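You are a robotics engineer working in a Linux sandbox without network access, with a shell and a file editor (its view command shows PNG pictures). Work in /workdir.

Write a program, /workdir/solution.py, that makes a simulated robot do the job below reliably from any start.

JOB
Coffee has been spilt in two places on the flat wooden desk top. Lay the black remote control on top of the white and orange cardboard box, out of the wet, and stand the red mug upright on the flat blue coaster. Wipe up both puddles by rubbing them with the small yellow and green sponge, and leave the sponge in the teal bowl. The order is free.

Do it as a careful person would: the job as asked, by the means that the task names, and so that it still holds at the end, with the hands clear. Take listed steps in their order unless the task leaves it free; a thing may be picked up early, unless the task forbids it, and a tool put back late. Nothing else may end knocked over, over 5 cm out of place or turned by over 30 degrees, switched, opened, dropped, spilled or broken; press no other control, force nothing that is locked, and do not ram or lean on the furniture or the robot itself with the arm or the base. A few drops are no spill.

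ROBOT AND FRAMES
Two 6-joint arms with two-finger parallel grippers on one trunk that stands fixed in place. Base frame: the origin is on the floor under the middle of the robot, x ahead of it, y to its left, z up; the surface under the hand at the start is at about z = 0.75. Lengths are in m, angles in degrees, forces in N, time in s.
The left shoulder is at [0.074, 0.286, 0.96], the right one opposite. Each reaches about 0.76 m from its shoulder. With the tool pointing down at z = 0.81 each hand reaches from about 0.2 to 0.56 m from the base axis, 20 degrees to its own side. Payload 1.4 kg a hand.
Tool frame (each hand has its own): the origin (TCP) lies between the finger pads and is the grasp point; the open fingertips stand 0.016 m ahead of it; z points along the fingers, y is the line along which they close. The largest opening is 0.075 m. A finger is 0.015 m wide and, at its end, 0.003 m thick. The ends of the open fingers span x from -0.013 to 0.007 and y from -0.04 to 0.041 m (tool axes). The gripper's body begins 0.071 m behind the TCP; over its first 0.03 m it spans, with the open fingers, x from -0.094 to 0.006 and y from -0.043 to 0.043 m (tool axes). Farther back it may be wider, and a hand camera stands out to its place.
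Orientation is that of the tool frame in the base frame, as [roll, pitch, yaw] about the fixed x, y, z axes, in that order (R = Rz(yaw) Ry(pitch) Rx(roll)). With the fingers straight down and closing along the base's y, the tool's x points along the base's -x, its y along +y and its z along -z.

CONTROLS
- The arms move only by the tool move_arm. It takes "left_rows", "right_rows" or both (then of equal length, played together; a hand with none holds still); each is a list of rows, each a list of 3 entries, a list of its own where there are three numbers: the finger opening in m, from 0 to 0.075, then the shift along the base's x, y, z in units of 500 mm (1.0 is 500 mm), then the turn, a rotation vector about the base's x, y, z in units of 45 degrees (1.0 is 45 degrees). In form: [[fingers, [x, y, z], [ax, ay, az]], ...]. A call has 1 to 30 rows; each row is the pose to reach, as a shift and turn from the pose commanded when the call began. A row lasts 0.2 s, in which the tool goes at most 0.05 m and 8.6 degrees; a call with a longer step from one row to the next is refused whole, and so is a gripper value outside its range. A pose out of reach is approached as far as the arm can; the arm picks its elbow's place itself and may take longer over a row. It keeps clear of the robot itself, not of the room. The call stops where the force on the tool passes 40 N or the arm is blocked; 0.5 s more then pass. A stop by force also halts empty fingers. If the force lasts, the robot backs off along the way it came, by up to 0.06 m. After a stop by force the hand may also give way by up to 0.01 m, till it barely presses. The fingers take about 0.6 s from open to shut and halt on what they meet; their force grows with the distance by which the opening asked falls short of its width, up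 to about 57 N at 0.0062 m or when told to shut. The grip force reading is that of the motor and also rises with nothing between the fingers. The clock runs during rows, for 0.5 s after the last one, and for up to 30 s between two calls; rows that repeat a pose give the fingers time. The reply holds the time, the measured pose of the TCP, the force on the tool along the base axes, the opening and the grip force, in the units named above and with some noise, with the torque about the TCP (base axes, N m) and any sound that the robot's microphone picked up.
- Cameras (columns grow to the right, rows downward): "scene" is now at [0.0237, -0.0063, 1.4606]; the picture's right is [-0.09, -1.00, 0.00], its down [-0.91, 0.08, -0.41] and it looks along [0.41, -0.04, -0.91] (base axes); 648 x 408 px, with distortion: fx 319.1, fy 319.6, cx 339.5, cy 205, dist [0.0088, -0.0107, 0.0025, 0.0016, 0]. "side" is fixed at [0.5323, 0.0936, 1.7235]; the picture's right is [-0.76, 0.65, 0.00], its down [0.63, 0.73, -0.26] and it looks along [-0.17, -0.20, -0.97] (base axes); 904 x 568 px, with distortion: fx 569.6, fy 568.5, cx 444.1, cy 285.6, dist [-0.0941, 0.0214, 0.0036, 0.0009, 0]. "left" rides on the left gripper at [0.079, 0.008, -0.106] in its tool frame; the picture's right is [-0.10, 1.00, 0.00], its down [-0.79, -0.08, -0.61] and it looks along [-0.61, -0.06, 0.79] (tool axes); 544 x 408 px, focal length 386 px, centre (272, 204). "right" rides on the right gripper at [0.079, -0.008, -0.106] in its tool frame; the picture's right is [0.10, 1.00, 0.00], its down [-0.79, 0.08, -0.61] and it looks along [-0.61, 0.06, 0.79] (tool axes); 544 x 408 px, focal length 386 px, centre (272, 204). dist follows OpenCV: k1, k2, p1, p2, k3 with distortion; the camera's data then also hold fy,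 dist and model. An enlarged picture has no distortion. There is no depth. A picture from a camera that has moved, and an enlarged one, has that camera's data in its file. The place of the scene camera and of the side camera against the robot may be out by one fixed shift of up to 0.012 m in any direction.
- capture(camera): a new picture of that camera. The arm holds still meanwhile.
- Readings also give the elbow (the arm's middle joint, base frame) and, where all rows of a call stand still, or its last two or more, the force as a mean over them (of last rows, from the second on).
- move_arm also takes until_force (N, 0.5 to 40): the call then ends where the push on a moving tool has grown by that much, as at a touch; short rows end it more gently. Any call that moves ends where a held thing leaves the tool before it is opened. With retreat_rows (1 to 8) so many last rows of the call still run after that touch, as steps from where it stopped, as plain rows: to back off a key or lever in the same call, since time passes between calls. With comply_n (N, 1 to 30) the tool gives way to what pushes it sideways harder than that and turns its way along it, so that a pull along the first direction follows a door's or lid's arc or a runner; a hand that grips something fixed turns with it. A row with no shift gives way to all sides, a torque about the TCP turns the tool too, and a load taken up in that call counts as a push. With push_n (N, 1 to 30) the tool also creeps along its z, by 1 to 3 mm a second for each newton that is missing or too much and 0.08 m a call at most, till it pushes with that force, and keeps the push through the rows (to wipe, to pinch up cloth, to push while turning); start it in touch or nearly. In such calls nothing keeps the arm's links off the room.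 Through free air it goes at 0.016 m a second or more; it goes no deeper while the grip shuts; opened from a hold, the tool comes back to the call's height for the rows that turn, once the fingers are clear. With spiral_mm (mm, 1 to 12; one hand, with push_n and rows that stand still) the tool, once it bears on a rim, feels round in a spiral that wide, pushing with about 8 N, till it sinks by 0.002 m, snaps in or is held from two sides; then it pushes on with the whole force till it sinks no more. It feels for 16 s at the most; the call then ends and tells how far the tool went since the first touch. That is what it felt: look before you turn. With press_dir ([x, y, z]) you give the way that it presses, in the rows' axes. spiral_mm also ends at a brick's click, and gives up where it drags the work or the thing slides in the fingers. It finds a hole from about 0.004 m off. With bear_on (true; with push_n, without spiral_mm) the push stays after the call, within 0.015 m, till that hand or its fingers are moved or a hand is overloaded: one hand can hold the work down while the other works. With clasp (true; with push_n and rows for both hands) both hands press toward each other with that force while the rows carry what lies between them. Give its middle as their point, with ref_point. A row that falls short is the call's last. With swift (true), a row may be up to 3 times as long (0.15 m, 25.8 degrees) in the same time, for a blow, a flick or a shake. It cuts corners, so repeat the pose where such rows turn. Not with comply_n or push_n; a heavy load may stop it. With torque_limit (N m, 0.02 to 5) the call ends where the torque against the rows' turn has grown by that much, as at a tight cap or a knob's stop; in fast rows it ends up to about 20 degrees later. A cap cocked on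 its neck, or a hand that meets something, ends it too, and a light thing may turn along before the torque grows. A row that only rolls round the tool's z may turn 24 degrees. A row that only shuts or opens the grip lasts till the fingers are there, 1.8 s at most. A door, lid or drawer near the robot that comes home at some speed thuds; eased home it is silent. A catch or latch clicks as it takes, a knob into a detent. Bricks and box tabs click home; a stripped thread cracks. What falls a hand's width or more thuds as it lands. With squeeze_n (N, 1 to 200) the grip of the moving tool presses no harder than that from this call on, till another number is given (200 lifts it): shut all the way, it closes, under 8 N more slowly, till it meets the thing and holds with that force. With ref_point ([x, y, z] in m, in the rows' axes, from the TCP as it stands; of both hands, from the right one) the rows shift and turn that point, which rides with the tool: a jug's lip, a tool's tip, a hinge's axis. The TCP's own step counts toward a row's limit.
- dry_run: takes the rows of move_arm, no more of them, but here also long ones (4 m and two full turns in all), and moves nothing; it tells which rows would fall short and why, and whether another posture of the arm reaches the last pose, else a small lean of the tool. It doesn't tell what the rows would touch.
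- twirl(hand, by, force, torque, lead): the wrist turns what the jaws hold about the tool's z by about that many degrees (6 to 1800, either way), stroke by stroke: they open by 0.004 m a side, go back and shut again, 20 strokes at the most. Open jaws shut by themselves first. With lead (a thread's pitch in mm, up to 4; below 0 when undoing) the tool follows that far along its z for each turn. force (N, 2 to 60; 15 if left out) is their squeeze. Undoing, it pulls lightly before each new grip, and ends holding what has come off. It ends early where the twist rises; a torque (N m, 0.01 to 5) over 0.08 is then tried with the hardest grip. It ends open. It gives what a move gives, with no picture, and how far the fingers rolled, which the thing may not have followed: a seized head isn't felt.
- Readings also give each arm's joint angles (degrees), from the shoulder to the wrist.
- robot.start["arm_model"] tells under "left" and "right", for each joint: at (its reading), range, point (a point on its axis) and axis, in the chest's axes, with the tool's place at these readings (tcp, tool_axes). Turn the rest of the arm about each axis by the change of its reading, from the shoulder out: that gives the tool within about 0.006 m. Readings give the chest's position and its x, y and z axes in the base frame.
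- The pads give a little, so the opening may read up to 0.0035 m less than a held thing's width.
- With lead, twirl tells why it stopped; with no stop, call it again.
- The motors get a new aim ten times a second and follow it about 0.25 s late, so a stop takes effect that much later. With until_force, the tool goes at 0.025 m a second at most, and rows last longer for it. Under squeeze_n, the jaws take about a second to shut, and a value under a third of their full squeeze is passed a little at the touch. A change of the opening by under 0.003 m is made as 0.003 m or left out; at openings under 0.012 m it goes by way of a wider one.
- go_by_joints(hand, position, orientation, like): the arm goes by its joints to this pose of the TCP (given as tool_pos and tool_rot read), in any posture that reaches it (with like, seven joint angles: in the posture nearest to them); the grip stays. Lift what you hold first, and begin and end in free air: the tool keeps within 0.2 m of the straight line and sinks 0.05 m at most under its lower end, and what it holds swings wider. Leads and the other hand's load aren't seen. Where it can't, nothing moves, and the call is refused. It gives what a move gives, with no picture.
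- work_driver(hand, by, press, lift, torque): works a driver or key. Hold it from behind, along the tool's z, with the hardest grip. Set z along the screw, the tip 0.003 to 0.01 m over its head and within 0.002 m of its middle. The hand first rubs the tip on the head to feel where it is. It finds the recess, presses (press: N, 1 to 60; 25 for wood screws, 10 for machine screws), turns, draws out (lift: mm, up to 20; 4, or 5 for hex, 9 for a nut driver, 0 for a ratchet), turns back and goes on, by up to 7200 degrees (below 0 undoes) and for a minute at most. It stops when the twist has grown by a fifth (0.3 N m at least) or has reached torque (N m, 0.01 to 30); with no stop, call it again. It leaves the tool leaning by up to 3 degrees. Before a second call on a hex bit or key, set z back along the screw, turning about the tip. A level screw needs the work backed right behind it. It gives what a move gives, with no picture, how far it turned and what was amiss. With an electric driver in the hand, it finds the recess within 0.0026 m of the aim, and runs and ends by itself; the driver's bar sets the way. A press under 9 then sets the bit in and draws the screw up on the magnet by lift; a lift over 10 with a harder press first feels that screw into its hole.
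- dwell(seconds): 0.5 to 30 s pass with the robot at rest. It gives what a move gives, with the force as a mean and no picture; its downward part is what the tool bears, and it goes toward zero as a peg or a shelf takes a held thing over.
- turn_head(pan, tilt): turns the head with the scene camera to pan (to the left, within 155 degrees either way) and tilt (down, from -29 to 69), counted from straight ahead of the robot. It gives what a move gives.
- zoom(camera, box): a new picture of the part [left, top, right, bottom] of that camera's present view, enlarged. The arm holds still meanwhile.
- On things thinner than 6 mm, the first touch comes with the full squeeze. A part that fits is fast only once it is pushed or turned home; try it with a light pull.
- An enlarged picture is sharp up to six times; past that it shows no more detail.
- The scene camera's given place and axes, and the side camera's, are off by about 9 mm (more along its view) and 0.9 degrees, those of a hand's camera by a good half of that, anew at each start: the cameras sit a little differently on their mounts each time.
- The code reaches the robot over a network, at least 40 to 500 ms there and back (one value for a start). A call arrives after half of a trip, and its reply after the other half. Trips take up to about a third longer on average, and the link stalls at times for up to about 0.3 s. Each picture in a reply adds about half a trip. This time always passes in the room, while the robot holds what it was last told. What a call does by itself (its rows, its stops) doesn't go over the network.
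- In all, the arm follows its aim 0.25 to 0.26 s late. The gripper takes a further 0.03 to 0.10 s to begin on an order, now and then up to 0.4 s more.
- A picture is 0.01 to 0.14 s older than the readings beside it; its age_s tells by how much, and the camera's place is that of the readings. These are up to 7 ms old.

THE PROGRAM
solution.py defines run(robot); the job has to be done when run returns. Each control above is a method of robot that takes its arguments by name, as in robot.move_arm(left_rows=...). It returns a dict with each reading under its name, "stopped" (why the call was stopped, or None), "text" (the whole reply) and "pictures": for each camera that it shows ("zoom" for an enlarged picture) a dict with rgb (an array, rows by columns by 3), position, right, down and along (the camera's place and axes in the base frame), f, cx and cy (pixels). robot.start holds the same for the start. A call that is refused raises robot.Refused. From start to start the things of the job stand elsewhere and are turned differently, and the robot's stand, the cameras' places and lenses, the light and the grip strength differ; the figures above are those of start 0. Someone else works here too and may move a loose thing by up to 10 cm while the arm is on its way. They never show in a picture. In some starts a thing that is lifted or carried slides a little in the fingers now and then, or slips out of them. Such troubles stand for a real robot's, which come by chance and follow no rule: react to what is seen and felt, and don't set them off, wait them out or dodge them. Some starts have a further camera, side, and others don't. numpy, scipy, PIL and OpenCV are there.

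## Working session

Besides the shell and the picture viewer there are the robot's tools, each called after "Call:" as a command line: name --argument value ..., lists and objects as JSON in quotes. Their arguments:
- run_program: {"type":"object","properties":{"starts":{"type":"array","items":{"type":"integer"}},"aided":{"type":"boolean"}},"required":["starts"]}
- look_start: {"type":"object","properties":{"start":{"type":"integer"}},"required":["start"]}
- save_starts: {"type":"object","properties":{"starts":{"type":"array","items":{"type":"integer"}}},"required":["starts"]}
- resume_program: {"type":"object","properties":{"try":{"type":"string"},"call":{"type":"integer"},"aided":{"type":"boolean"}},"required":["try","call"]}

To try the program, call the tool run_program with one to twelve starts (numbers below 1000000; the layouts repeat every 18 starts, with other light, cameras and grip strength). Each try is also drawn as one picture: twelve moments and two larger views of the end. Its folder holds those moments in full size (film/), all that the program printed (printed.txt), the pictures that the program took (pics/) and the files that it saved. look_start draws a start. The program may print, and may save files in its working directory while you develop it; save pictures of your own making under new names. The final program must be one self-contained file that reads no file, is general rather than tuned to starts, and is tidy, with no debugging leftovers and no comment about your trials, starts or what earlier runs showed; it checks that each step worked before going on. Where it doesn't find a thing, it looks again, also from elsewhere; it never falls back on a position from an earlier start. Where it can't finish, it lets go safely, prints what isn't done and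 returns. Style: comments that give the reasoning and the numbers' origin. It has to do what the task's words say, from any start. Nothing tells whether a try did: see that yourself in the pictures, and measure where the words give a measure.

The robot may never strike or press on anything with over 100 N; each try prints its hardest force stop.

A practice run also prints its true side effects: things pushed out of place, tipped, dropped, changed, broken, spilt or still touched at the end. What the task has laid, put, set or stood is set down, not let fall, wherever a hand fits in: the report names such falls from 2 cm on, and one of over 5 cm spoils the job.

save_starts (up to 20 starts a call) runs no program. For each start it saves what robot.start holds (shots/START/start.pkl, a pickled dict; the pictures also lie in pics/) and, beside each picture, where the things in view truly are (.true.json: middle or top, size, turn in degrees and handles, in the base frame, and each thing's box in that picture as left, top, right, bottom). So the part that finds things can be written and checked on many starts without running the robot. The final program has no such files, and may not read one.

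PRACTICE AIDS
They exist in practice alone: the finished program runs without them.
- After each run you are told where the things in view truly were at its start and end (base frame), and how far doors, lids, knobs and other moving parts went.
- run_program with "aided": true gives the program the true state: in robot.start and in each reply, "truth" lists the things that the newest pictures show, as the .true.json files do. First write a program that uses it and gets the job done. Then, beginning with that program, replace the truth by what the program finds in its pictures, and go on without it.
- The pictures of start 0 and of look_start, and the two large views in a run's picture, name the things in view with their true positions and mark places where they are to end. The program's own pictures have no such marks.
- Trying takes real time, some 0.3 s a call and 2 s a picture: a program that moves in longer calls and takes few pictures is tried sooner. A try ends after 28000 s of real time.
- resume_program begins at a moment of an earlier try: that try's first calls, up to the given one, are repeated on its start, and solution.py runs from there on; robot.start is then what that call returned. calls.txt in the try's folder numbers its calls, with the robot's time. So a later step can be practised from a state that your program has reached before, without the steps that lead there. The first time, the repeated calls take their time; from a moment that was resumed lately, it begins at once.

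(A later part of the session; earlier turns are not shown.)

```bash
cd /workdir; wc -l src/*.py; cat src/a_head.py src/b_vision.py
```

```text
   51 src/a_head.py
  423 src/b_vision.py
  353 src/c_arm.py
  159 src/d_desk.py
  169 src/e_plan.py
  355 src/f_job.py
 1510 total
"""Tidy the desk: mug onto the coaster, remote onto the box, wipe up, sponge into the bowl."""
import itertools
import re
from collections import Counter
from dataclasses import dataclass, replace

import cv2
import numpy as np
from scipy.ndimage import map_coordinates
from scipy.optimize import least_squares
from scipy.spatial.transform import Rotation

UP = np.array([0.0, 0.0, 1.0])
DESK_Z = 0.75                  # top of the desk
MAT_Z = 0.753                  # top of the black desk mat
WORK_X = (0.18, 0.82)          # the part of the desk where the things of the job are sought
WORK_Y = (-0.50, 0.45)
OPEN = 0.075                   # widest opening of the fingers


class Setback(Exception):
    """A step did not work out; the hand is put in order and the desk looked over again."""


def turn(vector):
    """Rotation matrix for a rotation vector in degrees."""
    return Rotation.from_rotvec(vector, degrees=True).as_matrix()


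def turn_between(start, end):
    """Rotation vector (degrees, base axes) that takes one orientation to another."""
    return Rotation.from_matrix(end @ start.T).as_rotvec(degrees=True)


def along(yaw):
    """Level unit vector that points to the given yaw."""
    return np.array([np.cos(np.radians(yaw)), np.sin(np.radians(yaw)), 0.0])


def bearing(vector):
    return np.degrees(np.arctan2(vector[1], vector[0]))


def wrap(angle, period=360.0):
    return (angle + period / 2) % period - period / 2


def level_gap(a, b):
    """Distance between two points as seen from above."""
    return float(np.hypot(a[0] - b[0], a[1] - b[1]))


# ------------------------------------------------------------------------------ the things

@dataclass(frozen=True)
class Shape:
    """An upright block with rounded corners, known by its looks. Sizes are measured, in m."""
    looks: str                 # one or more kinds of evidence, see View.evidence
    length: float
    width: float
    height: float
    corner: float
    bevel: float = 0.0         # how much is cut off its level edges

    @property
    def is_round(self):
        return self.corner >= self.length / 2

    def ring(self, z, inset=0.0):
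        """The block's level section at height z, in its own axes."""
        radius = max(self.corner - inset, 0.0)
        a, b = self.length / 2 - inset - radius, self.width / 2 - inset - radius
        steps = np.linspace(0, 90, 9 if self.is_round else 4)
        return np.array([(sx * a, sy * b, z) + radius * along(90 * quarter + step)
                         for quarter, (sx, sy) in enumerate([(1, 1), (-1, 1), (-1, -1), (1, -1)])
                         for step in steps])


MUG = Shape("red", 0.078, 0.078, 0.095, 0.039)
COASTER = Shape("blue", 0.110, 0.090, 0.014, 0.001, 0.001)
BOX = Shape("carton", 0.170, 0.095, 0.060, 0.001)
REMOTE = Shape("dark smooth", 0.180, 0.040, 0.018, 0.007, 0.004)
BOWL = Shape("teal", 0.132, 0.132, 0.041, 0.066)
SPONGE = Shape("foam", 0.094, 0.064, 0.032, 0.006, 0.002)
SPONGE_ON_EDGE = Shape("foam", 0.094, 0.032, 0.064, 0.004, 0.002)
WALLET = Shape("leather", 0.100, 0.069, 0.013, 0.004, 0.002)
# Middle line of the mug's handle: (distance from the mug's axis, height).
HANDLE = np.array([(0.048, 0.081), (0.060, 0.081), (0.070, 0.070), (0.072, 0.055),
                   (0.066, 0.040), (0.050, 0.028)])
HANDLE_RADIUS = 0.008


@dataclass
class Thing:
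    """A shape at a place. For the mug, yaw is the way its handle points."""
    shape: Shape
    foot: np.ndarray           # middle of its underside
    yaw: float = 0.0
    support: float = 0.0       # share of its outline in view that the picture bore out

    @property
    def top(self):
        return self.foot[2] + self.shape.height

    def place(self, own):
        return own @ turn(self.yaw * UP).T + self.foot

    def own(self, points):
        return (points - self.foot) @ turn(self.yaw * UP)

    def shifted(self, shift):
        return replace(self, foot=self.foot + shift)

    def corners(self):
        s = self.shape
        return self.place(np.vstack([s.ring(0, s.bevel), s.ring(s.bevel),
                                     s.ring(s.height - s.bevel), s.ring(s.height, s.bevel)]))

    def handle(self):
        return self.place(np.c_[HANDLE[:, 0], np.zeros(len(HANDLE)), HANDLE[:, 1]])

    def balls(self):
        """Its surface as balls (x, y, z, r), close enough together to keep it off other things."""
        s = self.shape
        line = s.ring(0)
        ends = np.cumsum(np.linalg.norm(line - np.roll(line, 1, axis=0), axis=1))
        marks = np.arange(0, ends[-1], 0.015)
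        ring = np.stack([np.interp(marks, ends, line[:, k], period=ends[-1]) for k in range(3)], axis=1)
        points = self.place(np.vstack([ring + z * UP for z in np.linspace(0, s.height, 3)]))
        balls = np.c_[points, np.zeros(len(points))]
        return np.vstack([balls, np.c_[self.handle(), np.full(len(HANDLE), HANDLE_RADIUS)]]) if s is MUG else balls

    def covers(self, point, margin=0.0):
        """Whether a point lies over the thing, at least a margin within its outline."""
        s, own = self.shape, np.abs(self.own(point))
        if s.is_round:
            return np.hypot(own[0], own[1]) < s.corner - margin
        return own[0] < s.length / 2 - margin and own[1] < s.width / 2 - margin

    def handle_gap(self, points):
        return np.linalg.norm(points[:, None] - self.handle(), axis=2).min(axis=1) - HANDLE_RADIUS

    def gap(self, points):
        """Distance of each point from the thing; below zero inside it."""
        s, own = self.shape, self.own(points)
        flat = np.abs(own[..., :2]) - (s.length / 2 - s.corner, s.width / 2 - s.corner)
        side = (np.linalg.norm(np.maximum(flat, 0), axis=-1)
                + np.minimum(flat.max(axis=-1), 0) - s.corner)
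        above = own[..., 2] - s.height
        gap = np.hypot(np.maximum(side, 0), np.maximum(above, 0)) + np.minimum(np.maximum(side, above), 0)
        return np.minimum(gap, self.handle_gap(points)) if s is MUG else gap

    def border(self, view):
        """Closed line in space round the part of the thing that shows its colour."""
        if self.shape is BOWL:         # its outer wall mirrors the desk, so only the rim counts
            return self.place(BOWL.ring(BOWL.height))
        if self.shape is not MUG:
            corners = self.corners()
            hull = cv2.convexHull(view.project(corners).astype(np.float32), returnPoints=False)
            return corners[hull.ravel()]
        # The mug is white inside, so only the near half of its wall is red.
        radius = MUG.corner
        half = np.degrees(np.arccos(min(radius / max(level_gap(view.pos, self.foot), 1e-3), 0.9)))
        arc = np.array([along(bearing(view.pos - self.foot) + a) for a in np.linspace(-half, half, 19)])
        return self.foot + np.vstack([arc * (radius - 0.002) + 0.002 * UP,
                                      arc[-1] * radius + 0.012 * UP,
                                      arc[-1] * radius + (MUG.height - 0.002) * UP,
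                                      arc[-2:0:-1] * (radius - 0.001) + MUG.height * UP,
                                      arc[0] * radius + (MUG.height - 0.002) * UP,
                                      arc[0] * radius + 0.012 * UP])


# ------------------------------------------------------------------------------ seeing

WOOD = np.array([1.15, 1.0, 0.885])    # the desk's red, green and blue where the box looks white


def white_balance(pixels):
    """Gains for red, green and blue that take a camera's colour cast out, judged by the desk's wood."""
    pixels = pixels.reshape(-1, 1, 3).astype(np.float32) / 255
    hue, sat, val = cv2.split(cv2.cvtColor(pixels, cv2.COLOR_RGB2HSV))
    wood = pixels[(hue > 5) & (hue < 60) & (sat > 0.1) & (sat < 0.48) & (val > 0.35) & (val < 0.97)]
    if len(wood) < 1000:
        return np.ones(3)
    colour = np.median(wood, axis=0)
    return WOOD * colour[1] / colour


class View:
    """A picture without distortion (a hand's, or an enlarged one) and where it was taken from."""

    def __init__(self, picture, gains=(1.0, 1.0, 1.0)):
        self.rgb = picture["rgb"]
        self.size = np.array(self.rgb.shape[1::-1])
        self.f = picture["f"]
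        self.centre = np.array([picture["cx"], picture["cy"]]) - 0.5    # counted in pixel middles
        self.pos = np.array(picture["position"], float)
        self.axes = Rotation.from_matrix(
            np.array([picture["right"], picture["down"], picture["along"]]).T).as_matrix()
        self.hidden = np.zeros(self.rgb.shape[:2], np.uint8)            # where something is in the way
        balanced = np.where(self.rgb < 255, np.minimum(self.rgb * np.array(gains) / 255, 1), 1)   # glare stays white
        smooth = cv2.GaussianBlur(balanced.astype(np.float32), (0, 0), 0.8)
        self.hue, self.sat, self.val = cv2.split(cv2.cvtColor(smooth, cv2.COLOR_RGB2HSV))

    def project(self, points):
        own = (points - self.pos) @ self.axes
        return own[..., :2] / np.maximum(own[..., 2:], 0.01) * self.f + self.centre

    def on_level(self, pixels, z):
        """Where the pixels' rays meet the level plane at height z."""
        flat = (np.asarray(pixels, float) - self.centre) / self.f
        rays = np.concatenate([flat, np.ones_like(flat[..., :1])], axis=-1) @ self.axes.T
        return self.pos + rays * (z - self.pos[2]) / np.minimum(rays[..., 2:], -1e-3)

    def scale(self, point):
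        """Pixels per metre at a point."""
        return self.f / max((point - self.pos) @ self.axes[:, 2], 0.03)

    def cover(self, points, margin=0):
        """Mask of the pixels that the points' hull takes up, widened by a margin in pixels."""
        hull = cv2.convexHull(np.clip(self.project(points), -3000, 3000).round().astype(np.int32))
        mask = cv2.fillConvexPoly(np.zeros_like(self.hidden), hull, 1)
        return cv2.polylines(mask, [hull], True, 1, 2 * margin + 1)

    def hide(self, points, margin=3):
        self.hidden |= self.cover(points, margin)

    def reveal(self, *colours):
        """The arm is marked generously; where these colours show, on both sides of an edge, it isn't there."""
        plain = np.max([self.evidence(colour) for colour in colours], axis=0).astype(np.uint8)
        self.hidden &= 1 - cv2.erode(cv2.dilate(plain, np.ones((9, 9), np.uint8)), np.ones((15, 15), np.uint8))

    def sees(self, pixels):
        inside = np.all((pixels > 2) & (pixels < self.size - 3), axis=-1)
        return inside & (pick(self.hidden, pixels) == 0)

    def evidence(self, colour):
        """A map that is higher by about 1 on a thing of this colour than around it.

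        The bounds lie well outside the spread of hue and saturation that light and
        cameras cause, and between the colours that are alike (mug and wallet, box and
        coffee, bowl and coaster).
        """
        hue, sat, val = self.hue, self.sat, self.val
        if colour == "dark":           # the remote is at least three times darker than wood or box
            return -np.log(val + 0.06) / np.log(3.0)
        if colour == "smooth":         # on the mat it is no darker, but has less than half of its grain
            log = np.log(self.rgb.mean(axis=2, dtype=np.float32) + 8)
            grain = np.abs(cv2.GaussianBlur(log, (0, 0), 0.8) - cv2.GaussianBlur(log, (0, 0), 1.6))
            grain = cv2.erode(cv2.blur(grain, (7, 7)), np.ones((11, 11), np.uint8))
            dark = (val < 0.35) & (sat < 0.35) & (self.hidden == 0)
            smooth = dark & (grain < 0.5 * np.percentile(np.r_[grain[dark], 0.0], 60))
            return 0.7 * cv2.morphologyEx(smooth.astype(np.float32), cv2.MORPH_CLOSE, np.ones((7, 7)))

        def tint(low, high, least_sat, least_val):
            return ((hue - low) % 360 < high - low) & (sat > least_sat) & (val > least_val)

        if colour == "deep red":
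            mask = tint(-15, 11, 0.62, 0.12)
        elif colour == "red":          # toward its outline the glaze mirrors the room and pales
            mask = tint(-15, 11, 0.27, 0.12)
        elif colour == "key":
            mask = tint(-20, 12, 0.42, 0.15)
        elif colour == "blue":
            mask = tint(204, 240, 0.25, 0.30)
        elif colour == "teal":
            mask = tint(160, 203, 0.18, 0.10)
        elif colour == "foam":         # green, yellow, or yellow that is washed out by glare
            mask = tint(75, 165, 0.18, 0.08) | tint(40, 75, 0.35, 0.12) | tint(48, 75, 0.15, 0.85)
        elif colour == "leather":
            mask = tint(-20, 15, 0.28, 0.06) & (sat < 0.66) & (val < 0.6)
        elif colour == "coffee":
            mask = tint(14, 39, 0.50, 0.06) & (val < 0.62)
        elif colour == "orange":
            mask = tint(14, 42, 0.50, 0.55)
        else:                          # carton: orange or white
            mask = tint(14, 42, 0.50, 0.45) | ((sat < 0.14) & (val > 0.42))
        return mask.astype(np.float32)


def pick(image, pixels):
    """Values of an image at the nearest pixels."""
    u = np.clip(np.rint(pixels[..., 0]).astype(int), 0, image.shape[1] - 1)
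    v = np.clip(np.rint(pixels[..., 1]).astype(int), 0, image.shape[0] - 1)
    return image[v, u]


def outline(view, thing, count=120):
    """Points evenly spread along a thing's border in the picture, and their outward normals."""
    line = thing.border(view)
    line = np.vstack([line, line[:1]])
    pixels = view.project(line)
    sides = np.diff(pixels, axis=0)
    length = np.linalg.norm(sides, axis=1) + 1e-9
    ends = np.cumsum(np.linalg.norm(np.diff(line, axis=0), axis=1) + 1e-9)
    marks = (np.arange(count) + 0.5) / count * ends[-1]
    index = np.searchsorted(ends, marks)
    points = np.stack([np.interp(marks, np.r_[0, ends], line[:, k]) for k in range(3)], axis=1)
    sense = np.sign(cv2.contourArea(pixels.astype(np.float32), oriented=True))
    normals = (sense * np.c_[sides[:, 1], -sides[:, 0]] / length[:, None])[index]
    if thing.shape is MUG:             # no edge shows where the handle, red as well, is in the way
        handle = thing.handle()
        handle = handle[(handle - thing.foot) @ along(bearing(thing.foot - view.pos)) < MUG.corner]
        apart = np.linalg.norm(view.project(points)[:, None] - view.project(handle), axis=2)
        free = np.all(apart > 1.5 * HANDLE_RADIUS * view.scale(thing.foot), axis=1)
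        return points[free], normals[free]
    return points, normals


def share_in_view(view, thing):
    return view.sees(view.project(outline(view, thing)[0])).mean()


def borne_out(view, thing):
    """The share of a fit's whole outline, hidden parts included, that the picture bears out."""
    return thing.support * share_in_view(view, thing)


def trace_edges(contrast, pixels, normals, reach):
    """Along each normal, the best step within reach: its place and its strength from 0 to 1."""
    offsets = np.arange(-reach, reach + 0.1, 0.5)
    spots = pixels + offsets[:, None, None] * normals
    steps = np.clip(contrast(spots, normals), 0, None)
    best = (steps * (1 - 0.3 * np.abs(offsets[:, None]) / reach)).argmax(axis=0)
    near = np.abs(offsets[:, None] - offsets[best]) <= 3
    weights = steps ** 2 * near + 1e-9
    shift = (weights * offsets[:, None]).sum(axis=0) / weights.sum(axis=0)
    return pixels + shift[:, None] * normals, np.minimum(steps[best, np.arange(len(best))], 1.0)


def sample(image, pixels):
    return map_coordinates(image, [pixels[..., 1], pixels[..., 0]], order=1, mode="nearest")


def softened(miss, limit):
    """Misses that count less and less beyond the limit, so that stray edges do no harm."""
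    return miss / np.sqrt(1 + (miss / limit) ** 2)


def search(view, guess, span, yaws, rise=0.0):
    """Slide, turn and raise the guess over a grid, and keep the place where its outline fits best."""
    step = 0.004
    depth = max(step * view.scale(guess.foot), 2.0)
    maps = [cv2.GaussianBlur(view.evidence(kind), (0, 0), depth / 2) for kind in guess.shape.looks.split()]
    shifts = np.array(list(itertools.product(*(np.arange(-far, far + step / 2, step) for far in (span, span, rise)))))
    best, best_score = guess, -np.inf
    for yaw in yaws:
        points, normals = outline(view, replace(guess, yaw=yaw), 60)
        pixels = view.project(points + shifts[:, None])
        steps = np.max([pick(each, pixels - depth * normals) - pick(each, pixels + depth * normals)
                        for each in maps], axis=0)
        # An edge that should show and doesn't counts against a place; of equals, the nearest wins.
        score = ((np.clip(steps, -1, 1) - 0.3) * view.sees(pixels)).mean(axis=1) - np.linalg.norm(shifts, axis=1) / 2
        if score.max() > best_score:
            best_score = score.max()
            best = replace(guess, foot=guess.foot + shifts[score.argmax()], yaw=yaw)
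    return best


def refine(view, guess, slack=0.05, twist=20.0, rise=0.0, lean=0.0, pivot=None):
    """Fit a thing's outline to the edges in the picture.

    slack (m), twist (degrees) and rise (m) say how unsure the guess's place, yaw and height
    are. A hand's camera leans by some degrees more than it reads; with lean (degrees) and a
    pivot (the TCP) that is fitted too, so that the result is right relative to the fingers.
    Returns the thing and the lean as a rotation vector.
    """
    maps = [view.evidence(kind) for kind in guess.shape.looks.split()]
    spread = np.array([slack, slack, rise, 0.0 if guess.shape.is_round else twist, lean, lean])
    pivot = guess.foot if pivot is None else pivot

    def contrast(spots, normals):
        return np.max([sample(each, spots - 2 * normals) - sample(each, spots + 2 * normals) for each in maps], axis=0)

    def posed(state):
        change = state * spread
        thing = replace(guess, foot=guess.foot + change[:3], yaw=guess.yaw + change[3])
        return thing, np.r_[change[4:], 0.0]

    def shown(points, tip):
        return view.project((points - pivot) @ turn(tip) + pivot)

    state = np.zeros(6)
    wide = max(0.007 * view.scale(guess.foot), 5.0)
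    for reach in (wide, wide, wide * 0.6, 5.0, 4.0):
        thing, tip = posed(state)
        points, normals = outline(view, thing)
        own = thing.own(points)
        edges, strength = trace_edges(contrast, shown(points, tip), normals, reach)
        weight = strength * view.sees(edges) * (strength > 0.3)

        def misses(state):
            thing, tip = posed(state)
            return ((shown(thing.place(own), tip) - edges) * normals).sum(axis=1)

        # Neighbouring edge points err together, so each counts as if it were 3 px uncertain.
        state = least_squares(
            lambda s: np.r_[weight * softened(misses(s), reach / 2) / 3, s], state).x
    thing, tip = posed(state)
    matched = (weight > 0) & (np.abs(misses(state)) < max(2.0, wide / 4))
    visible = view.sees(shown(thing.place(own), tip))
    thing.support = matched.sum() / max(visible.sum(), len(own) / 3)
    return thing, tip


def blobs(view, mask, z, least_area, most_area=1.0):
    """Patches of a mask over the work area, largest first, each as its points at height z.

    Streaks, such as the mat's green hem, are left out: a patch has to be at least half as
    wide as a square of the least area.
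    """
    width = max(int(0.55 * np.sqrt(least_area) * view.scale(view.on_level(view.centre, z))) | 1, 3)
    mask = (mask > 0.5).astype(np.uint8) & (1 - view.hidden)
    mask = cv2.morphologyEx(mask, cv2.MORPH_OPEN, np.ones((width, width), np.uint8))
    count, labels, stats, middles = cv2.connectedComponentsWithStats(mask)
    found = []
    for k in np.argsort(-stats[1:, cv2.CC_STAT_AREA]) + 1:
        middle = view.on_level(middles[k], z)
        area = stats[k, cv2.CC_STAT_AREA] / view.scale(middle) ** 2
        if (least_area <= area <= most_area and WORK_X[0] < middle[0] < WORK_X[1]
                and WORK_Y[0] < middle[1] < WORK_Y[1]):
            found.append(view.on_level(np.argwhere(labels == k)[:, ::-1], z))
    return found


def seek(view, guess, span, twist=90.0):
    """The best fit within a span (m) and a twist (degrees) of the guess."""
    steps = 0 if guess.shape.is_round else int(twist / 7.5)
    return refine(view, search(view, guess, span, guess.yaw + 7.5 * np.arange(-steps, steps + 1)))[0]


def find(view, shape, z, placed=lambda fit: fit):
    """The best fit of a shape, sought round the patches of its colour.

    It is taken to stand at height z; placed may put each fit on whatever it lies on.
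    """
    level = z + shape.height / 2
    if shape is REMOTE:     # by its red key, or as a smooth dark patch, should it lie keys down
        seeds = [(patch, 0.08) for patch in blobs(view, view.evidence("key"), level, 3e-5, 3e-4)[:4]]
        seeds += [(patch, 0.03) for patch in blobs(view, view.evidence("smooth"), level, 1.5e-3, 1.1e-2)[:3]]
    elif shape is BOX:      # white is everywhere, so by its orange end
        seeds = [(patch, 0.07) for patch in blobs(view, view.evidence("orange"), level, 5e-4)[:3]]
    else:                   # the sponge may leave no more of the bowl to be seen than its rim
        colours = {MUG: ["deep red"], BOWL: ["teal", "foam"]}.get(shape, [shape.looks])
        seeds = [(patch, 0.04) for patch in blobs(view, sum(map(view.evidence, colours)), level, 3e-4)[:3]]
    fits = [placed(seek(view, Thing(shape, np.r_[patch.mean(axis=0)[:2], z]), span)) for patch, span in seeds]
    if shape is REMOTE:     # much else is dark and has straight edges, so it has to show nearly whole
        fits = [fit for fit in fits if borne_out(view, fit) > 0.62]
    return max(fits, key=lambda thing: thing.support, default=Thing(shape, np.zeros(3)))


def in_line(view, thing, z):
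    """The thing as standing at another height along the same line of sight."""
    half = thing.shape.height / 2
    return replace(thing, foot=view.on_level(view.project(thing.foot + half * UP), z + half) - half * UP)


def at_level(view, thing, z):
    """The thing fitted anew as standing at another height."""
    return seek(view, in_line(view, thing, z), 0.012, 0.0)


def find_handle(view, mug):
    """Turn the mug to where most of its handle falls on red outside of its body."""
    red = cv2.GaussianBlur(view.evidence("red"), (0, 0), 1.5)
    body = view.cover(mug.corners(), 2)
    yaws = np.arange(-180.0, 180.0, 4.0)
    scores = []
    for yaw in yaws:
        pixels = view.project(replace(mug, yaw=yaw).handle())
        scores.append(((pick(red, pixels) - 0.3) * (pick(body, pixels) == 0)).sum())
    scores = np.convolve(np.tile(scores, 3), np.ones(3), "same")[len(yaws):2 * len(yaws)]
    return replace(mug, yaw=float(yaws[scores.argmax()]))
```

```bash
cd /workdir; cat src/c_arm.py src/d_desk.py
```

```text
# ------------------------------------------------------------------------------ the arms

@dataclass(frozen=True)
class Pose:
    """A place of the TCP. The fingers point down, leaning forward by tilt toward heading."""
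    pos: np.ndarray
    heading: float
    tilt: float

    @property
    def axes(self):
        return turn(self.heading * UP) @ turn([0, -self.tilt, 0]) @ np.diag([-1.0, 1.0, -1.0])

    def shifted(self, shift):
        return replace(self, pos=self.pos + shift)

    def at_height(self, z):
        return replace(self, pos=np.r_[self.pos[:2], z])


@dataclass(frozen=True)
class Hold:
    """How a thing sits in the fingers."""
    name: str
    shape: Shape
    foot: np.ndarray           # from the TCP: ahead along the heading, to the left, up
    yaw: float                 # from the heading
    tilt: float
    opening: float             # of the fingers before taking it and after letting go
    aside: float = 0.0         # how far to the left of the grip the open fingers come down

    def thing_at(self, pose):
        return Thing(self.shape, pose.pos + turn(pose.heading * UP) @ self.foot, pose.heading + self.yaw)

    def pose_for(self, foot, heading):
        return Pose(foot - turn(heading * UP) @ self.foot, heading, self.tilt)


# A finger, measured in the hands' own pictures: at each z of the tool, the x of its
# slanted edge and its thickness. Its straight edge lies at x = 0.006.
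FINGER_Z = np.array([0.016, 0.008, 0.0, -0.010, -0.020, -0.030, -0.040, -0.055])
FINGER_X = np.array([-0.0046, -0.0126, -0.0193, -0.0257, -0.0322, -0.0385, -0.047, -0.066])
FINGER_THICK = np.array([0.0027, 0.0033, 0.0042, 0.0055, 0.0087, 0.013, 0.017, 0.021])
TIP_DROP = 0.016               # the fingertips lie this far below the TCP, at any tilt used here
WRIST_LINK = 0.074
LEAST_BEND = 22.0              # with a straighter elbow, neither place nor force is read truly
# Folded up, the hand meets its own upper arm: the wrist's pitch, and the most that the elbow
# may then read (both in degrees, as dry_run tells them).
FOLD = ((-24, -5, 16, 20, 27, 35, 49, 73, 88), (175, 169, 163, 157, 151, 145, 139, 133, 130))


def finger(side, width):
    """Corner points of one finger in the tool's axes."""
    return np.array([(x, side * (width / 2 + out), z)
                     for z, slant, thick in zip(FINGER_Z, FINGER_X, FINGER_THICK)
                     for x in (0.006, slant) for out in (0.0, thick)])


def finger_edges(width):
    """The lines along which a hand's camera sees the fingers end, in the tool's axes."""
    lines = []
    for side in (-1, 1):
        z = np.linspace(0.014, -0.022, 20)
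        lines.append(np.c_[np.interp(-z, -FINGER_Z, FINGER_X), np.full(20, side * width / 2), z])
        z = np.linspace(0.015, -0.038, 24)
        lines.append(np.c_[np.interp(-z, [-0.016, 0.0], [0.004, 0.006]),
                           side * (width / 2 + np.interp(-z, -FINGER_Z, FINGER_THICK)), z])
        lines.append(np.array([(0.003, side * (width / 2 + out), 0.016) for out in (0.0008, 0.002)]))
    return lines


class Arm:
    """One arm: its reach, its soft joints and its hand's camera."""

    def __init__(self, robot, side):
        self.robot, self.side = robot, side
        self.outward = 1.0 if side == "left" else -1.0
        model = robot.start["arm_model"][side]
        joints = np.array(model["point"]) + robot.start["chest position"]
        self.base, shoulder, _, elbow, wrist = joints[:5]
        self.shoulder_z, self.shoulder_out = shoulder[2], level_gap(shoulder, self.base)
        self.upper, self.fore = np.linalg.norm(elbow - shoulder), np.linalg.norm(wrist - elbow)
        self.read(robot.start)
        # Rows count from the pose last commanded, so that pose is kept as the aim. The trim
        # is how far the aim has to lie off the wanted pose to make up for sag and friction.
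        self.aim_pos, self.aim_axes = self.pos, self.axes
        self.pose = Pose(self.pos, bearing(-self.axes[:, 0]), 0.0)
        self.trim_pos, self.trim_turn = np.zeros(3), np.zeros(3)
        self.opening = OPEN
        self.gains = white_balance(robot.start["pictures"][side]["rgb"])
        self.mount = np.zeros(6)       # error of the camera's mount: shift (m) and turn (degrees)
        self.offset = np.zeros(3)      # where this hand finds things, less where the head sees them
        self.load = None               # the Hold of what it has taken up
        self.taken_from = None

    def read(self, reply):
        self.pos = np.array(reply[self.side + "_tool_pos"], float)
        self.axes = Rotation.from_euler("xyz", reply[self.side + "_tool_rot"], degrees=True).as_matrix()
        self.width = reply[self.side + "_width"]
        self.squeeze = reply[self.side + "_gripper_force"]
        self.elbow = np.array(reply[self.side + "_elbow"], float)

    # -- reach and room

    def wrist(self, pos, axes):
        """The wrist's pitch joint, the way from it toward the hand, and the way the arm points."""
        # From the arm model: the last two axes cross here, WRIST_LINK beyond the pitch joint.
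        centre = pos + axes @ (-0.044, 0.0, -0.166)
        out = along(bearing(centre - self.base))
        link = out * (axes[:, 2] @ out) + UP * axes[2, 2]
        link /= np.linalg.norm(link)
        return centre - WRIST_LINK * link, link, out

    def drawn_in(self, pos, axes):
        """The place, drawn toward the shoulder if need be so that the elbow stays bent."""
        wrist, _, out = self.wrist(pos, axes)
        longest_squared = (self.upper ** 2 + self.fore ** 2
                           + 2 * self.upper * self.fore * np.cos(np.radians(LEAST_BEND)))
        farthest = self.shoulder_out + np.sqrt(longest_squared - (wrist[2] - self.shoulder_z) ** 2)
        return pos - out * max((wrist - self.base) @ out - farthest, 0.0)

    def posture(self, pose):
        """The margin (degrees) to the nearest end of a joint, and balls (x, y, z, r) round the wrist."""
        axes = pose.axes
        wrist, link, out = self.wrist(pose.pos, axes)
        centre, across = wrist + WRIST_LINK * link, np.cross(UP, out)
        ahead, high = (wrist - self.base) @ out - self.shoulder_out, wrist[2] - self.shoulder_z
        cosine = (ahead ** 2 + high ** 2 - self.upper ** 2 - self.fore ** 2) / (2 * self.upper * self.fore)
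        bend = np.arccos(np.clip(cosine, -1, 1))
        lift = np.arctan2(ahead, high) - np.arctan2(self.fore * np.sin(bend),
                                                    self.upper + self.fore * np.cos(bend))
        elbow = np.degrees(bend) + 13.75                   # the elbow reads 13.75 when straight
        pitch = 180 - np.degrees(np.arctan2(link @ out, -link[2]) + lift) - elbow
        front = np.cross(link, across)
        roll = np.degrees(np.arctan2(axes[:, 1] @ front, axes[:, 1] @ np.cross(front, axes[:, 2])))
        sway = np.degrees(np.arcsin(axes[:, 2] @ across))
        # Near full stretch a degree of the elbow is worth under a millimetre of reach, so it counts half.
        margin = min((np.degrees(bend) - LEAST_BEND) / 2, np.interp(pitch, *FOLD) - elbow, 88 - abs(pitch),
                     88 - abs(sway), 118 - abs(roll), 88 + np.degrees(lift),
                     (level_gap(centre, self.base) - 0.10) * 500)
        balls = np.array([np.r_[centre, 0.035], np.r_[centre + 0.055 * front, 0.037], np.r_[wrist, 0.045]])
        return margin, balls

    def body(self, pose, width):
        """The hand and wrist at a pose as balls (x, y, z, r): (fingers, all the rest)."""
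        fingers = np.vstack([finger(-1, width), finger(1, width)])
        rest = np.array([(x, y, -0.076, 0.005) for x in (0.006, -0.094) for y in (-0.043, 0.043)]
                        + [(x, 0.008 * self.outward, -0.117, r)
                           for x, r in ((0.0, 0.01), (0.03, 0.008), (0.055, 0.008), (0.081, 0.017))])
        axes = pose.axes
        rest[:, :3] = rest[:, :3] @ axes.T + pose.pos
        return (np.c_[fingers @ axes.T + pose.pos, np.zeros(len(fingers))],
                np.vstack([rest, self.posture(pose)[1]]))

    def hide_in(self, view):
        """Mark the arm where it stands in the way of the head's camera."""
        fingers, rest = self.body(self.pose, self.width)
        hand, camera, (centre, front, wrist) = rest[:4], rest[4:8], rest[8:]
        elbow = np.r_[self.elbow, 0.055]
        shoulder = np.r_[self.base[:2], self.shoulder_z, 0.06]
        ring = np.array([along(yaw) for yaw in range(0, 360, 30)]) @ view.axes.T
        for part in (fingers[:32], fingers[32:], camera, [*hand, centre, front],
                     [front, wrist], [wrist, elbow], [elbow, shoulder]):
            view.hide(np.vstack([ball[:3] + (ball[3] + 0.008) * ring for ball in part]) - self.offset, 0)

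    def facing(self, pos, heading):
        """The heading, counted so that it lies within half a turn of the arm's own direction."""
        own = bearing(pos - self.base)
        return own + wrap(heading - own)

    def polar(self, pose):
        """A pose as the arm sees it: its swing, radius and height, its heading from the swing, its tilt."""
        swing = bearing(pose.pos - self.base)
        return np.array([swing, level_gap(pose.pos, self.base), pose.pos[2], pose.heading - swing, pose.tilt])

    def from_polar(self, swing, radius, z, heading, tilt):
        return Pose(self.base + radius * along(swing), swing + heading, tilt).at_height(z)

    def course(self, start, end, pace):
        """Poses about pace metres apart that lead to the end. They swing round the shoulder, and so stay in reach."""
        turning = np.hypot(end.heading - start.heading, end.tilt - start.tilt)
        rows = int(max(np.linalg.norm(end.pos - start.pos) / pace, turning / min(pace * 300, 7.0))) + 1
        return [self.from_polar(*mix) for mix in np.linspace(self.polar(start), self.polar(end), rows + 1)[1:]]

    # -- moving

    def play(self, poses):
        """Command poses, one a row, with the trim added."""
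        trim = turn(self.trim_turn)
        aims = [(self.drawn_in(pose.pos + self.trim_pos, trim @ pose.axes), trim @ pose.axes) for pose in poses]
        for _ in range(60):
            # Short calls keep every row's turn well below half a turn, where it would be ambiguous.
            aims = self.within_limits(aims)
            aims = aims[self.send(aims[:20]):]
            if not aims:
                self.pose = poses[-1]
                return
        self.halt("it is stopped again and again")

    def within_limits(self, aims):
        """The same way, with rows put in where a step is over the robot's 0.05 m or 8.6 degrees."""
        rows, last = [], (self.aim_pos, self.aim_axes)
        for pos, axes in aims:
            twist = turn_between(last[1], axes)
            parts = int(max(np.linalg.norm(pos - last[0]) / 0.048, np.linalg.norm(twist) / 8.2)) + 1
            rows += [(last[0] + (pos - last[0]) * k / parts, turn(twist * k / parts) @ last[1])
                     for k in range(1, parts + 1)]
            last = pos, axes
        return rows

    def send(self, aims):
        """One call of the robot. Returns how many of the rows are done."""
        rows = [[float(self.opening), ((pos - self.aim_pos) / 0.5).tolist(),
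                 (turn_between(self.aim_axes, axes) / 45).tolist()] for pos, axes in aims]
        try:
            reply = self.robot.move_arm(**{self.side + "_rows": rows})
        except self.robot.Refused as refusal:
            self.halt(refusal)
        self.read(reply)
        stop = reply["stopped"] or ("out of reach" if "out of reach" in reply["text"] else None)
        if not stop:
            self.aim_pos, self.aim_axes = aims[-1]
            return len(aims)
        # After a stop, or a row that fell short, the robot takes the place that it got to as its command.
        came_from = self.aim_pos
        self.aim_pos, self.aim_axes = self.pos, self.axes
        row = re.search(r"row (\d+)", stop)
        # A soft thing that gives in the grip can pass for lost; the grip itself knows better.
        if row and "left the tool" in stop and (self.holds() or self.opening > self.width + 0.003):
            return int(row.group(1)) - 1
        if "blocked" in stop and len(aims) > 1:            # don't stay leaning on whatever it is
            back = came_from - self.pos
            self.send([(self.pos + back * min(0.04 / (np.linalg.norm(back) + 1e-6), 1.0), self.axes)])
        self.halt(stop)

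    def halt(self, reason):
        self.pose = Pose(self.pos, self.facing(self.pos, bearing(self.axes[:, 1]) - 90),
                         np.degrees(np.arccos(np.clip(-self.axes[2, 2], -1, 1))))
        self.drop_trim()
        raise Setback(f"the {self.side} arm was stopped: {reason}")

    def check_aim(self):
        """Empty and in free air the hand rests within 8 mm of its aim; if not, the aim was lost track of."""
        if np.linalg.norm(self.pos - self.aim_pos) > 0.008:
            self.aim_pos, self.aim_axes = self.pos, self.axes
            self.play([self.pose])

    def carried(self):
        """The held thing, where the head should see it by the readings."""
        return self.load.thing_at(replace(self.pose, pos=self.pos - self.offset))

    def holds(self):
        """Whether the fingers press on something: empty, they shut fully or read next to no force."""
        return self.width > 0.003 and self.squeeze > 2.0

    def move(self, end, pace=0.03):
        self.play(self.course(self.pose, end, pace))

    def make_up(self):
        """The soft joints stop short of the aim, most of all under a load; add what is missing to the trim."""
        self.trim_pos = self.trim_pos + self.pose.pos - self.pos
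        self.trim_turn = self.trim_turn + turn_between(self.axes, self.pose.axes)
        self.play([self.pose])

    def sink(self, floor, press, step):
        """Go straight down to a height, or until something bears the hand. Returns whether it does.

        All joints keep turning the same way, so their friction drags the hand by the same
        amount at each step; making up for it keeps the hand on its line within a millimetre.
        The force reading is mostly that friction, but the arm is a spring of about 0.45 N/mm.
        Friction alone holds the hand above its aim by 16 mm per metre of reach at the most,
        so a lag that exceeds this by press (m) tells of a touch.
        """
        most = 0.016 * level_gap(self.pos, self.base) + press
        while self.pos[2] > floor + 0.001:
            self.trim_pos = self.trim_pos + np.clip(self.pose.pos - self.pos, -0.008, 0.008) * (1, 1, 0)
            self.play([self.pose.shifted(-np.clip(self.pos[2] - floor, 0.002, step) * UP)])
            lag = self.pos - self.aim_pos
            if lag[2] > most or np.linalg.norm(lag[:2]) > 0.024:
                return True
        return False

    def relax(self, press):
        """Aim at the very place where the hand is, so that it doesn't spring when it lets go."""
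        self.drop_trim()
        self.play([replace(self.pose, pos=self.pos - press * UP)])

    def drop_trim(self):
        self.trim_pos, self.trim_turn = np.zeros(3), np.zeros(3)

    def set_opening(self, opening):
        self.opening = opening
        self.play([self.pose] * 2)

    # -- the hand's camera

    def take(self):
        return View(self.robot.capture(camera=self.side)["pictures"][self.side], self.gains)

    def look(self, lean=(0.0, 0.0, 0.0)):
        """A picture from the hand, with the fingers marked and its mount and lean put right."""
        view = self.take()
        view.pos = view.pos + view.axes @ self.mount[:3]
        view.axes = view.axes @ turn(self.mount[3:])
        for side in (-1, 1):
            points = finger(side, self.width) @ self.axes.T + self.pos
            view.hide(points[:20], 5)
            view.hide(points[16:], 5)
        view.pos, view.axes = self.pos + turn(lean) @ (view.pos - self.pos), turn(lean) @ view.axes
        return view

    def calibrate(self, shots):
        """Find how the camera sits on its mount, from where the open fingers show in its pictures.

        A shot is (view, TCP, tool axes). The fingers stay put while the background changes,
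        so the mean of the pictures' edges shows them alone.
        """
        view, pos, axes = shots[0]
        lines = [(line @ axes.T + pos - view.pos) @ view.axes for line in finger_edges(OPEN)]
        logs = [cv2.GaussianBlur(np.log(shot[0].rgb.astype(np.float32) + 12), (0, 0), 1.0) for shot in shots]

        def shown(points, shift):
            moved = points - shift
            return moved[..., :2] / moved[..., 2:] * view.f + view.centre

        def contrast(spots, normals):
            steps = [np.linalg.norm(pick(log, spots + 1.5 * normals) - pick(log, spots - 1.5 * normals), axis=-1)
                     for log in logs]
            return np.mean(np.tanh(np.array(steps) / 0.5), axis=0)

        tangents = np.vstack([np.gradient(shown(line, 0.0), axis=0) for line in lines])
        normals = tangents[:, ::-1] * (1, -1) / np.linalg.norm(tangents, axis=1, keepdims=True)
        points = np.vstack(lines)
        # The mount is out by about 3 mm across the view and 6 mm along it: search four times as far.
        across = np.arange(-0.012, 0.0121, 0.0008)
        best, best_score = np.zeros(3), -1.0
        for depth in np.arange(-0.026, 0.0261, 0.0015):
            shifts = np.array([(x, y, depth) for x in across for y in across])
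            score = contrast(shown(points, shifts[:, None]), normals).mean(axis=1)
            if score.max() > best_score:
                best, best_score = shifts[score.argmax()], score.max()
        edges, strength = trace_edges(contrast, shown(points, best), normals, 3.0)
        spread = np.array([0.004, 0.004, 0.008, 0.3, 0.3, 0.3])

        def misses(state):
            mount = state * spread
            miss = ((shown((points - mount[:3]) @ turn(mount[3:]), 0.0) - edges) * normals).sum(axis=1)
            return np.r_[strength * softened(miss, 1.5), state]

        self.mount = least_squares(misses, np.r_[best, 0, 0, 0] / spread).x * spread
        return best_score



# ------------------------------------------------------------------------------ the desk

SURE = 0.4                     # a thing counts as found where this much of its outline is borne out
NAMES = {"mug", "coaster", "remote", "box", "sponge", "bowl", "wallet"}
SPONGE_IN_BOWL = 0.012         # the bowl's curved wall keeps the sponge this high above the desk
SEATED = 0.05                  # with its middle less than this inside the rim, an end of the sponge lies on it
# The robot's own black platform ends at x = 0.15 and stands up to 0.12 m above the desk.
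PLATFORM = Thing(Shape("", 0.60, 0.96, 0.12, 0.001), np.array([-0.15, 0.0, DESK_Z]))


class Desk:
    """The things and the coffee, as the head's camera sees them."""

    def __init__(self, robot, arms):
        self.robot, self.arms = robot, arms
        self.nearer = 0.0      # how much nearer to the desk the camera is than it reads
        self.things = {}
        self.puddles = []      # each as points on the desk, as it was before any wiping
        robot.turn_head(pan=0.0, tilt=58.0)
        self.whole = View(robot.capture(camera="scene")["pictures"]["scene"])
        ahead = self.whole.cover(np.array([(x, y, DESK_Z) for x in (0.3, 0.75) for y in (-0.25, 0.1)]))
        self.gains = white_balance(self.whole.rgb[ahead > 0])

    def picture(self, middle, reach):
        """An enlarged picture of what lies within reach (m) of a point, with the arms marked."""
        half = reach * self.whole.scale(middle) * self.whole.size / self.whole.size[1]
        half = np.minimum(half, self.whole.size / 2)
        centre = np.clip(self.whole.project(middle), half, self.whole.size - half)
        box = [int(round(edge)) for edge in np.r_[centre - half, centre + half]]
        view = View(self.robot.zoom(camera="scene", box=box)["pictures"]["zoom"], self.gains)
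        view.pos = view.pos + self.nearer * self.whole.axes[:, 2]
        view.hide(PLATFORM.corners() + (0.025, 0, 0))
        for arm in self.arms:
            arm.hide_in(view)
        return view

    def overview(self):
        return self.picture(np.array([0.46, -0.02, DESK_Z]), 0.29)

    def calibrate(self):
        """The camera's distance is out by up to 3 cm, which the size of box and bowl shows."""
        view = self.overview()
        misses = []
        for shape, z in ((BOX, MAT_Z), (BOWL, DESK_Z)):
            sized = refine(view, find(view, shape, z), rise=0.02)[0]
            if sized.support > 0.6:
                misses.append((sized.foot[2] - z) / -self.whole.axes[2, 2])
        self.nearer = float(np.clip(np.mean(misses), -0.04, 0.04)) if misses else 0.0

    def sight(self, view):
        """The things that a picture shows, by name, and the names of those whose last place it shows empty."""
        found, gone = {}, set()

        def note(name, *fits):
            best, kept = max(fits, key=lambda thing: thing.support), None
            if name in self.things and self.things[name].support:
                # Partly hidden, a thing can fit wrongly. So it stays where it was unless clearly more
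                # speaks for another place, and much more if that is farther than anybody moves it.
                kept = refine(view, self.things[name], slack=0.0, twist=0.0)[0]
                needed = max(borne_out(view, kept) + 0.1, 0.5 * (level_gap(best.foot, kept.foot) > 0.13))
                if kept.support > 0.65 or borne_out(view, best) < needed:
                    best = kept
            if best.support > SURE:
                found[name] = best
            elif kept and kept.support < 0.25 and share_in_view(view, kept) > 0.6:
                gone.add(name)
            return found.get(name, self.things.get(name))

        def lies_on(fit, base, z):
            return base and base.covers(in_line(view, fit, z).foot)

        def placed(fit):
            """Remote and sponge are so low that what shows in line with box or bowl must lie there."""
            for base, z in ((box, MAT_Z + BOX.height), (bowl, DESK_Z + SPONGE_IN_BOWL)):
                if lies_on(fit, base, z):
                    return at_level(view, fit, z)
            return fit

        box, bowl = note("box", find(view, BOX, MAT_Z)), note("bowl", find(view, BOWL, DESK_Z))
        note("wallet", find(view, WALLET, DESK_Z))
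        remotes = [find(view, REMOTE, DESK_Z, placed)]
        if "box" in found:     # there a large dark patch can only be the remote, even if the mat hides an edge
            dark = (view.val < 0.3) * view.cover(box.place(BOX.ring(BOX.height)))
            remotes += [seek(view, Thing(REMOTE, np.r_[patch.mean(axis=0)[:2], box.top]), 0.024)
                        for patch in blobs(view, dark, box.top + REMOTE.height / 2, 2e-3)]
        remote = note("remote", *remotes)
        if "remote" in found and remote.foot[2] > MAT_Z:           # lying on the box, it hides much of its outline
            view.hide(remote.corners())
            box = note("box", find(view, BOX, MAT_Z))
        sponge = note("sponge", *(find(view, shape, DESK_Z, placed) for shape in (SPONGE, SPONGE_ON_EDGE)))
        if bowl and ("sponge" not in found or bowl.covers(sponge.foot)):
            # The bowl's wall mirrors the sponge and so blurs its outline; there its colour has to tell.
            for patch in blobs(view, view.evidence("foam"), bowl.top, 2.5e-3):
                if bowl.covers(patch.mean(axis=0), SEATED):
                    found["sponge"] = Thing(SPONGE, bowl.foot + SPONGE_IN_BOWL * UP)
        mug = refine(view, find_handle(view, find(view, MUG, MAT_Z)))[0]
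        mug = note("mug", mug, placed(mug))                        # it may also stand behind the box
        for name in {"mug", "box"} & set(found):
            view.hide(found[name].corners())
        coaster = note("coaster", find(view, COASTER, MAT_Z))
        if "mug" in found and lies_on(mug, coaster, MAT_Z + COASTER.height) and mug.foot[2] < coaster.top:
            found["mug"] = in_line(view, mug, coaster.top)
        return found, gone

    def survey(self, view=None, names=NAMES, by_head=True):
        """Look the desk over. What is hidden keeps its last place; returns the names of what shows."""
        view = view or self.overview()
        for arm in self.arms:
            if arm.load:
                view.hide(arm.carried().balls()[:, :3], 6)
                names = names - {arm.load.name}
        found, gone = self.sight(view)
        self.things = {name: thing for name, thing in self.things.items() if name not in gone & names}
        # What only a hand has seen is left without support, so that the head won't take it for gone.
        self.things.update({name: replace(found[name], support=found[name].support * by_head)
                            for name in names & set(found)})
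        return names & set(found)

    def place_of(self, name):
        if name not in self.things:
            raise Setback(f"the {name} is gone from its place")
        return self.things[name]

    def has_changed(self, arm):
        """Whether a new survey shows something moved, or gone from its place, that may now be in a hand's way."""
        near = {name: thing for name, thing in self.things.items() if level_gap(thing.foot, arm.pos) < 0.28}
        self.survey()
        return any(name not in self.things or level_gap(was.foot, self.things[name].foot) > 0.012
                   for name, was in near.items())

    def bare(self, view):
        """The picture with all things marked, so that only the open desk is left."""
        for thing in self.things.values():
            view.hide(thing.balls()[:, :3], 4)
        return view

    def find_puddles(self, view):
        """Make the puddles up to two, from the patches of coffee colour that have pale wood all round them."""
        rated = []
        for patch in blobs(self.bare(view), view.evidence("coffee"), DESK_Z, 4e-4, 0.015):
            middle = patch.mean(axis=0)
            ring = view.project(middle + (np.ptp(patch, axis=0).max() / 2 + 0.012)
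                                * np.array([along(yaw) for yaw in range(0, 360, 10)]))
            wood = view.sees(ring) & (pick(view.sat, ring) < 0.4) & (pick(view.val, ring) > 0.3)
            if wood.mean() > 0.5 and all(level_gap(middle, known.mean(axis=0)) > 0.06 for known in self.puddles):
                rated.append((wood.mean() * len(patch), patch))
        self.puddles = (self.puddles + [patch for _, patch in sorted(rated, key=lambda entry: -entry[0])])[:2]

    def still_wet(self, puddle):
        """The points round a puddle's place that show coffee, down to a thin film."""
        middle = puddle.mean(axis=0)
        view = self.bare(self.picture(middle, 0.09))
        near = view.cover(puddle, int(0.03 * view.scale(middle))) > 0
        # The wood's own saturation varies by 0.1; a puddle adds 0.5 to it, a drop or a film less.
        tinted = (view.sat > np.median(view.sat[near]) + 0.15) & (view.hue > 14) & (view.hue < 45)
        patches = blobs(view, tinted & near, DESK_Z, 8e-6)
        return np.vstack(patches + [np.zeros((0, 3))])
```

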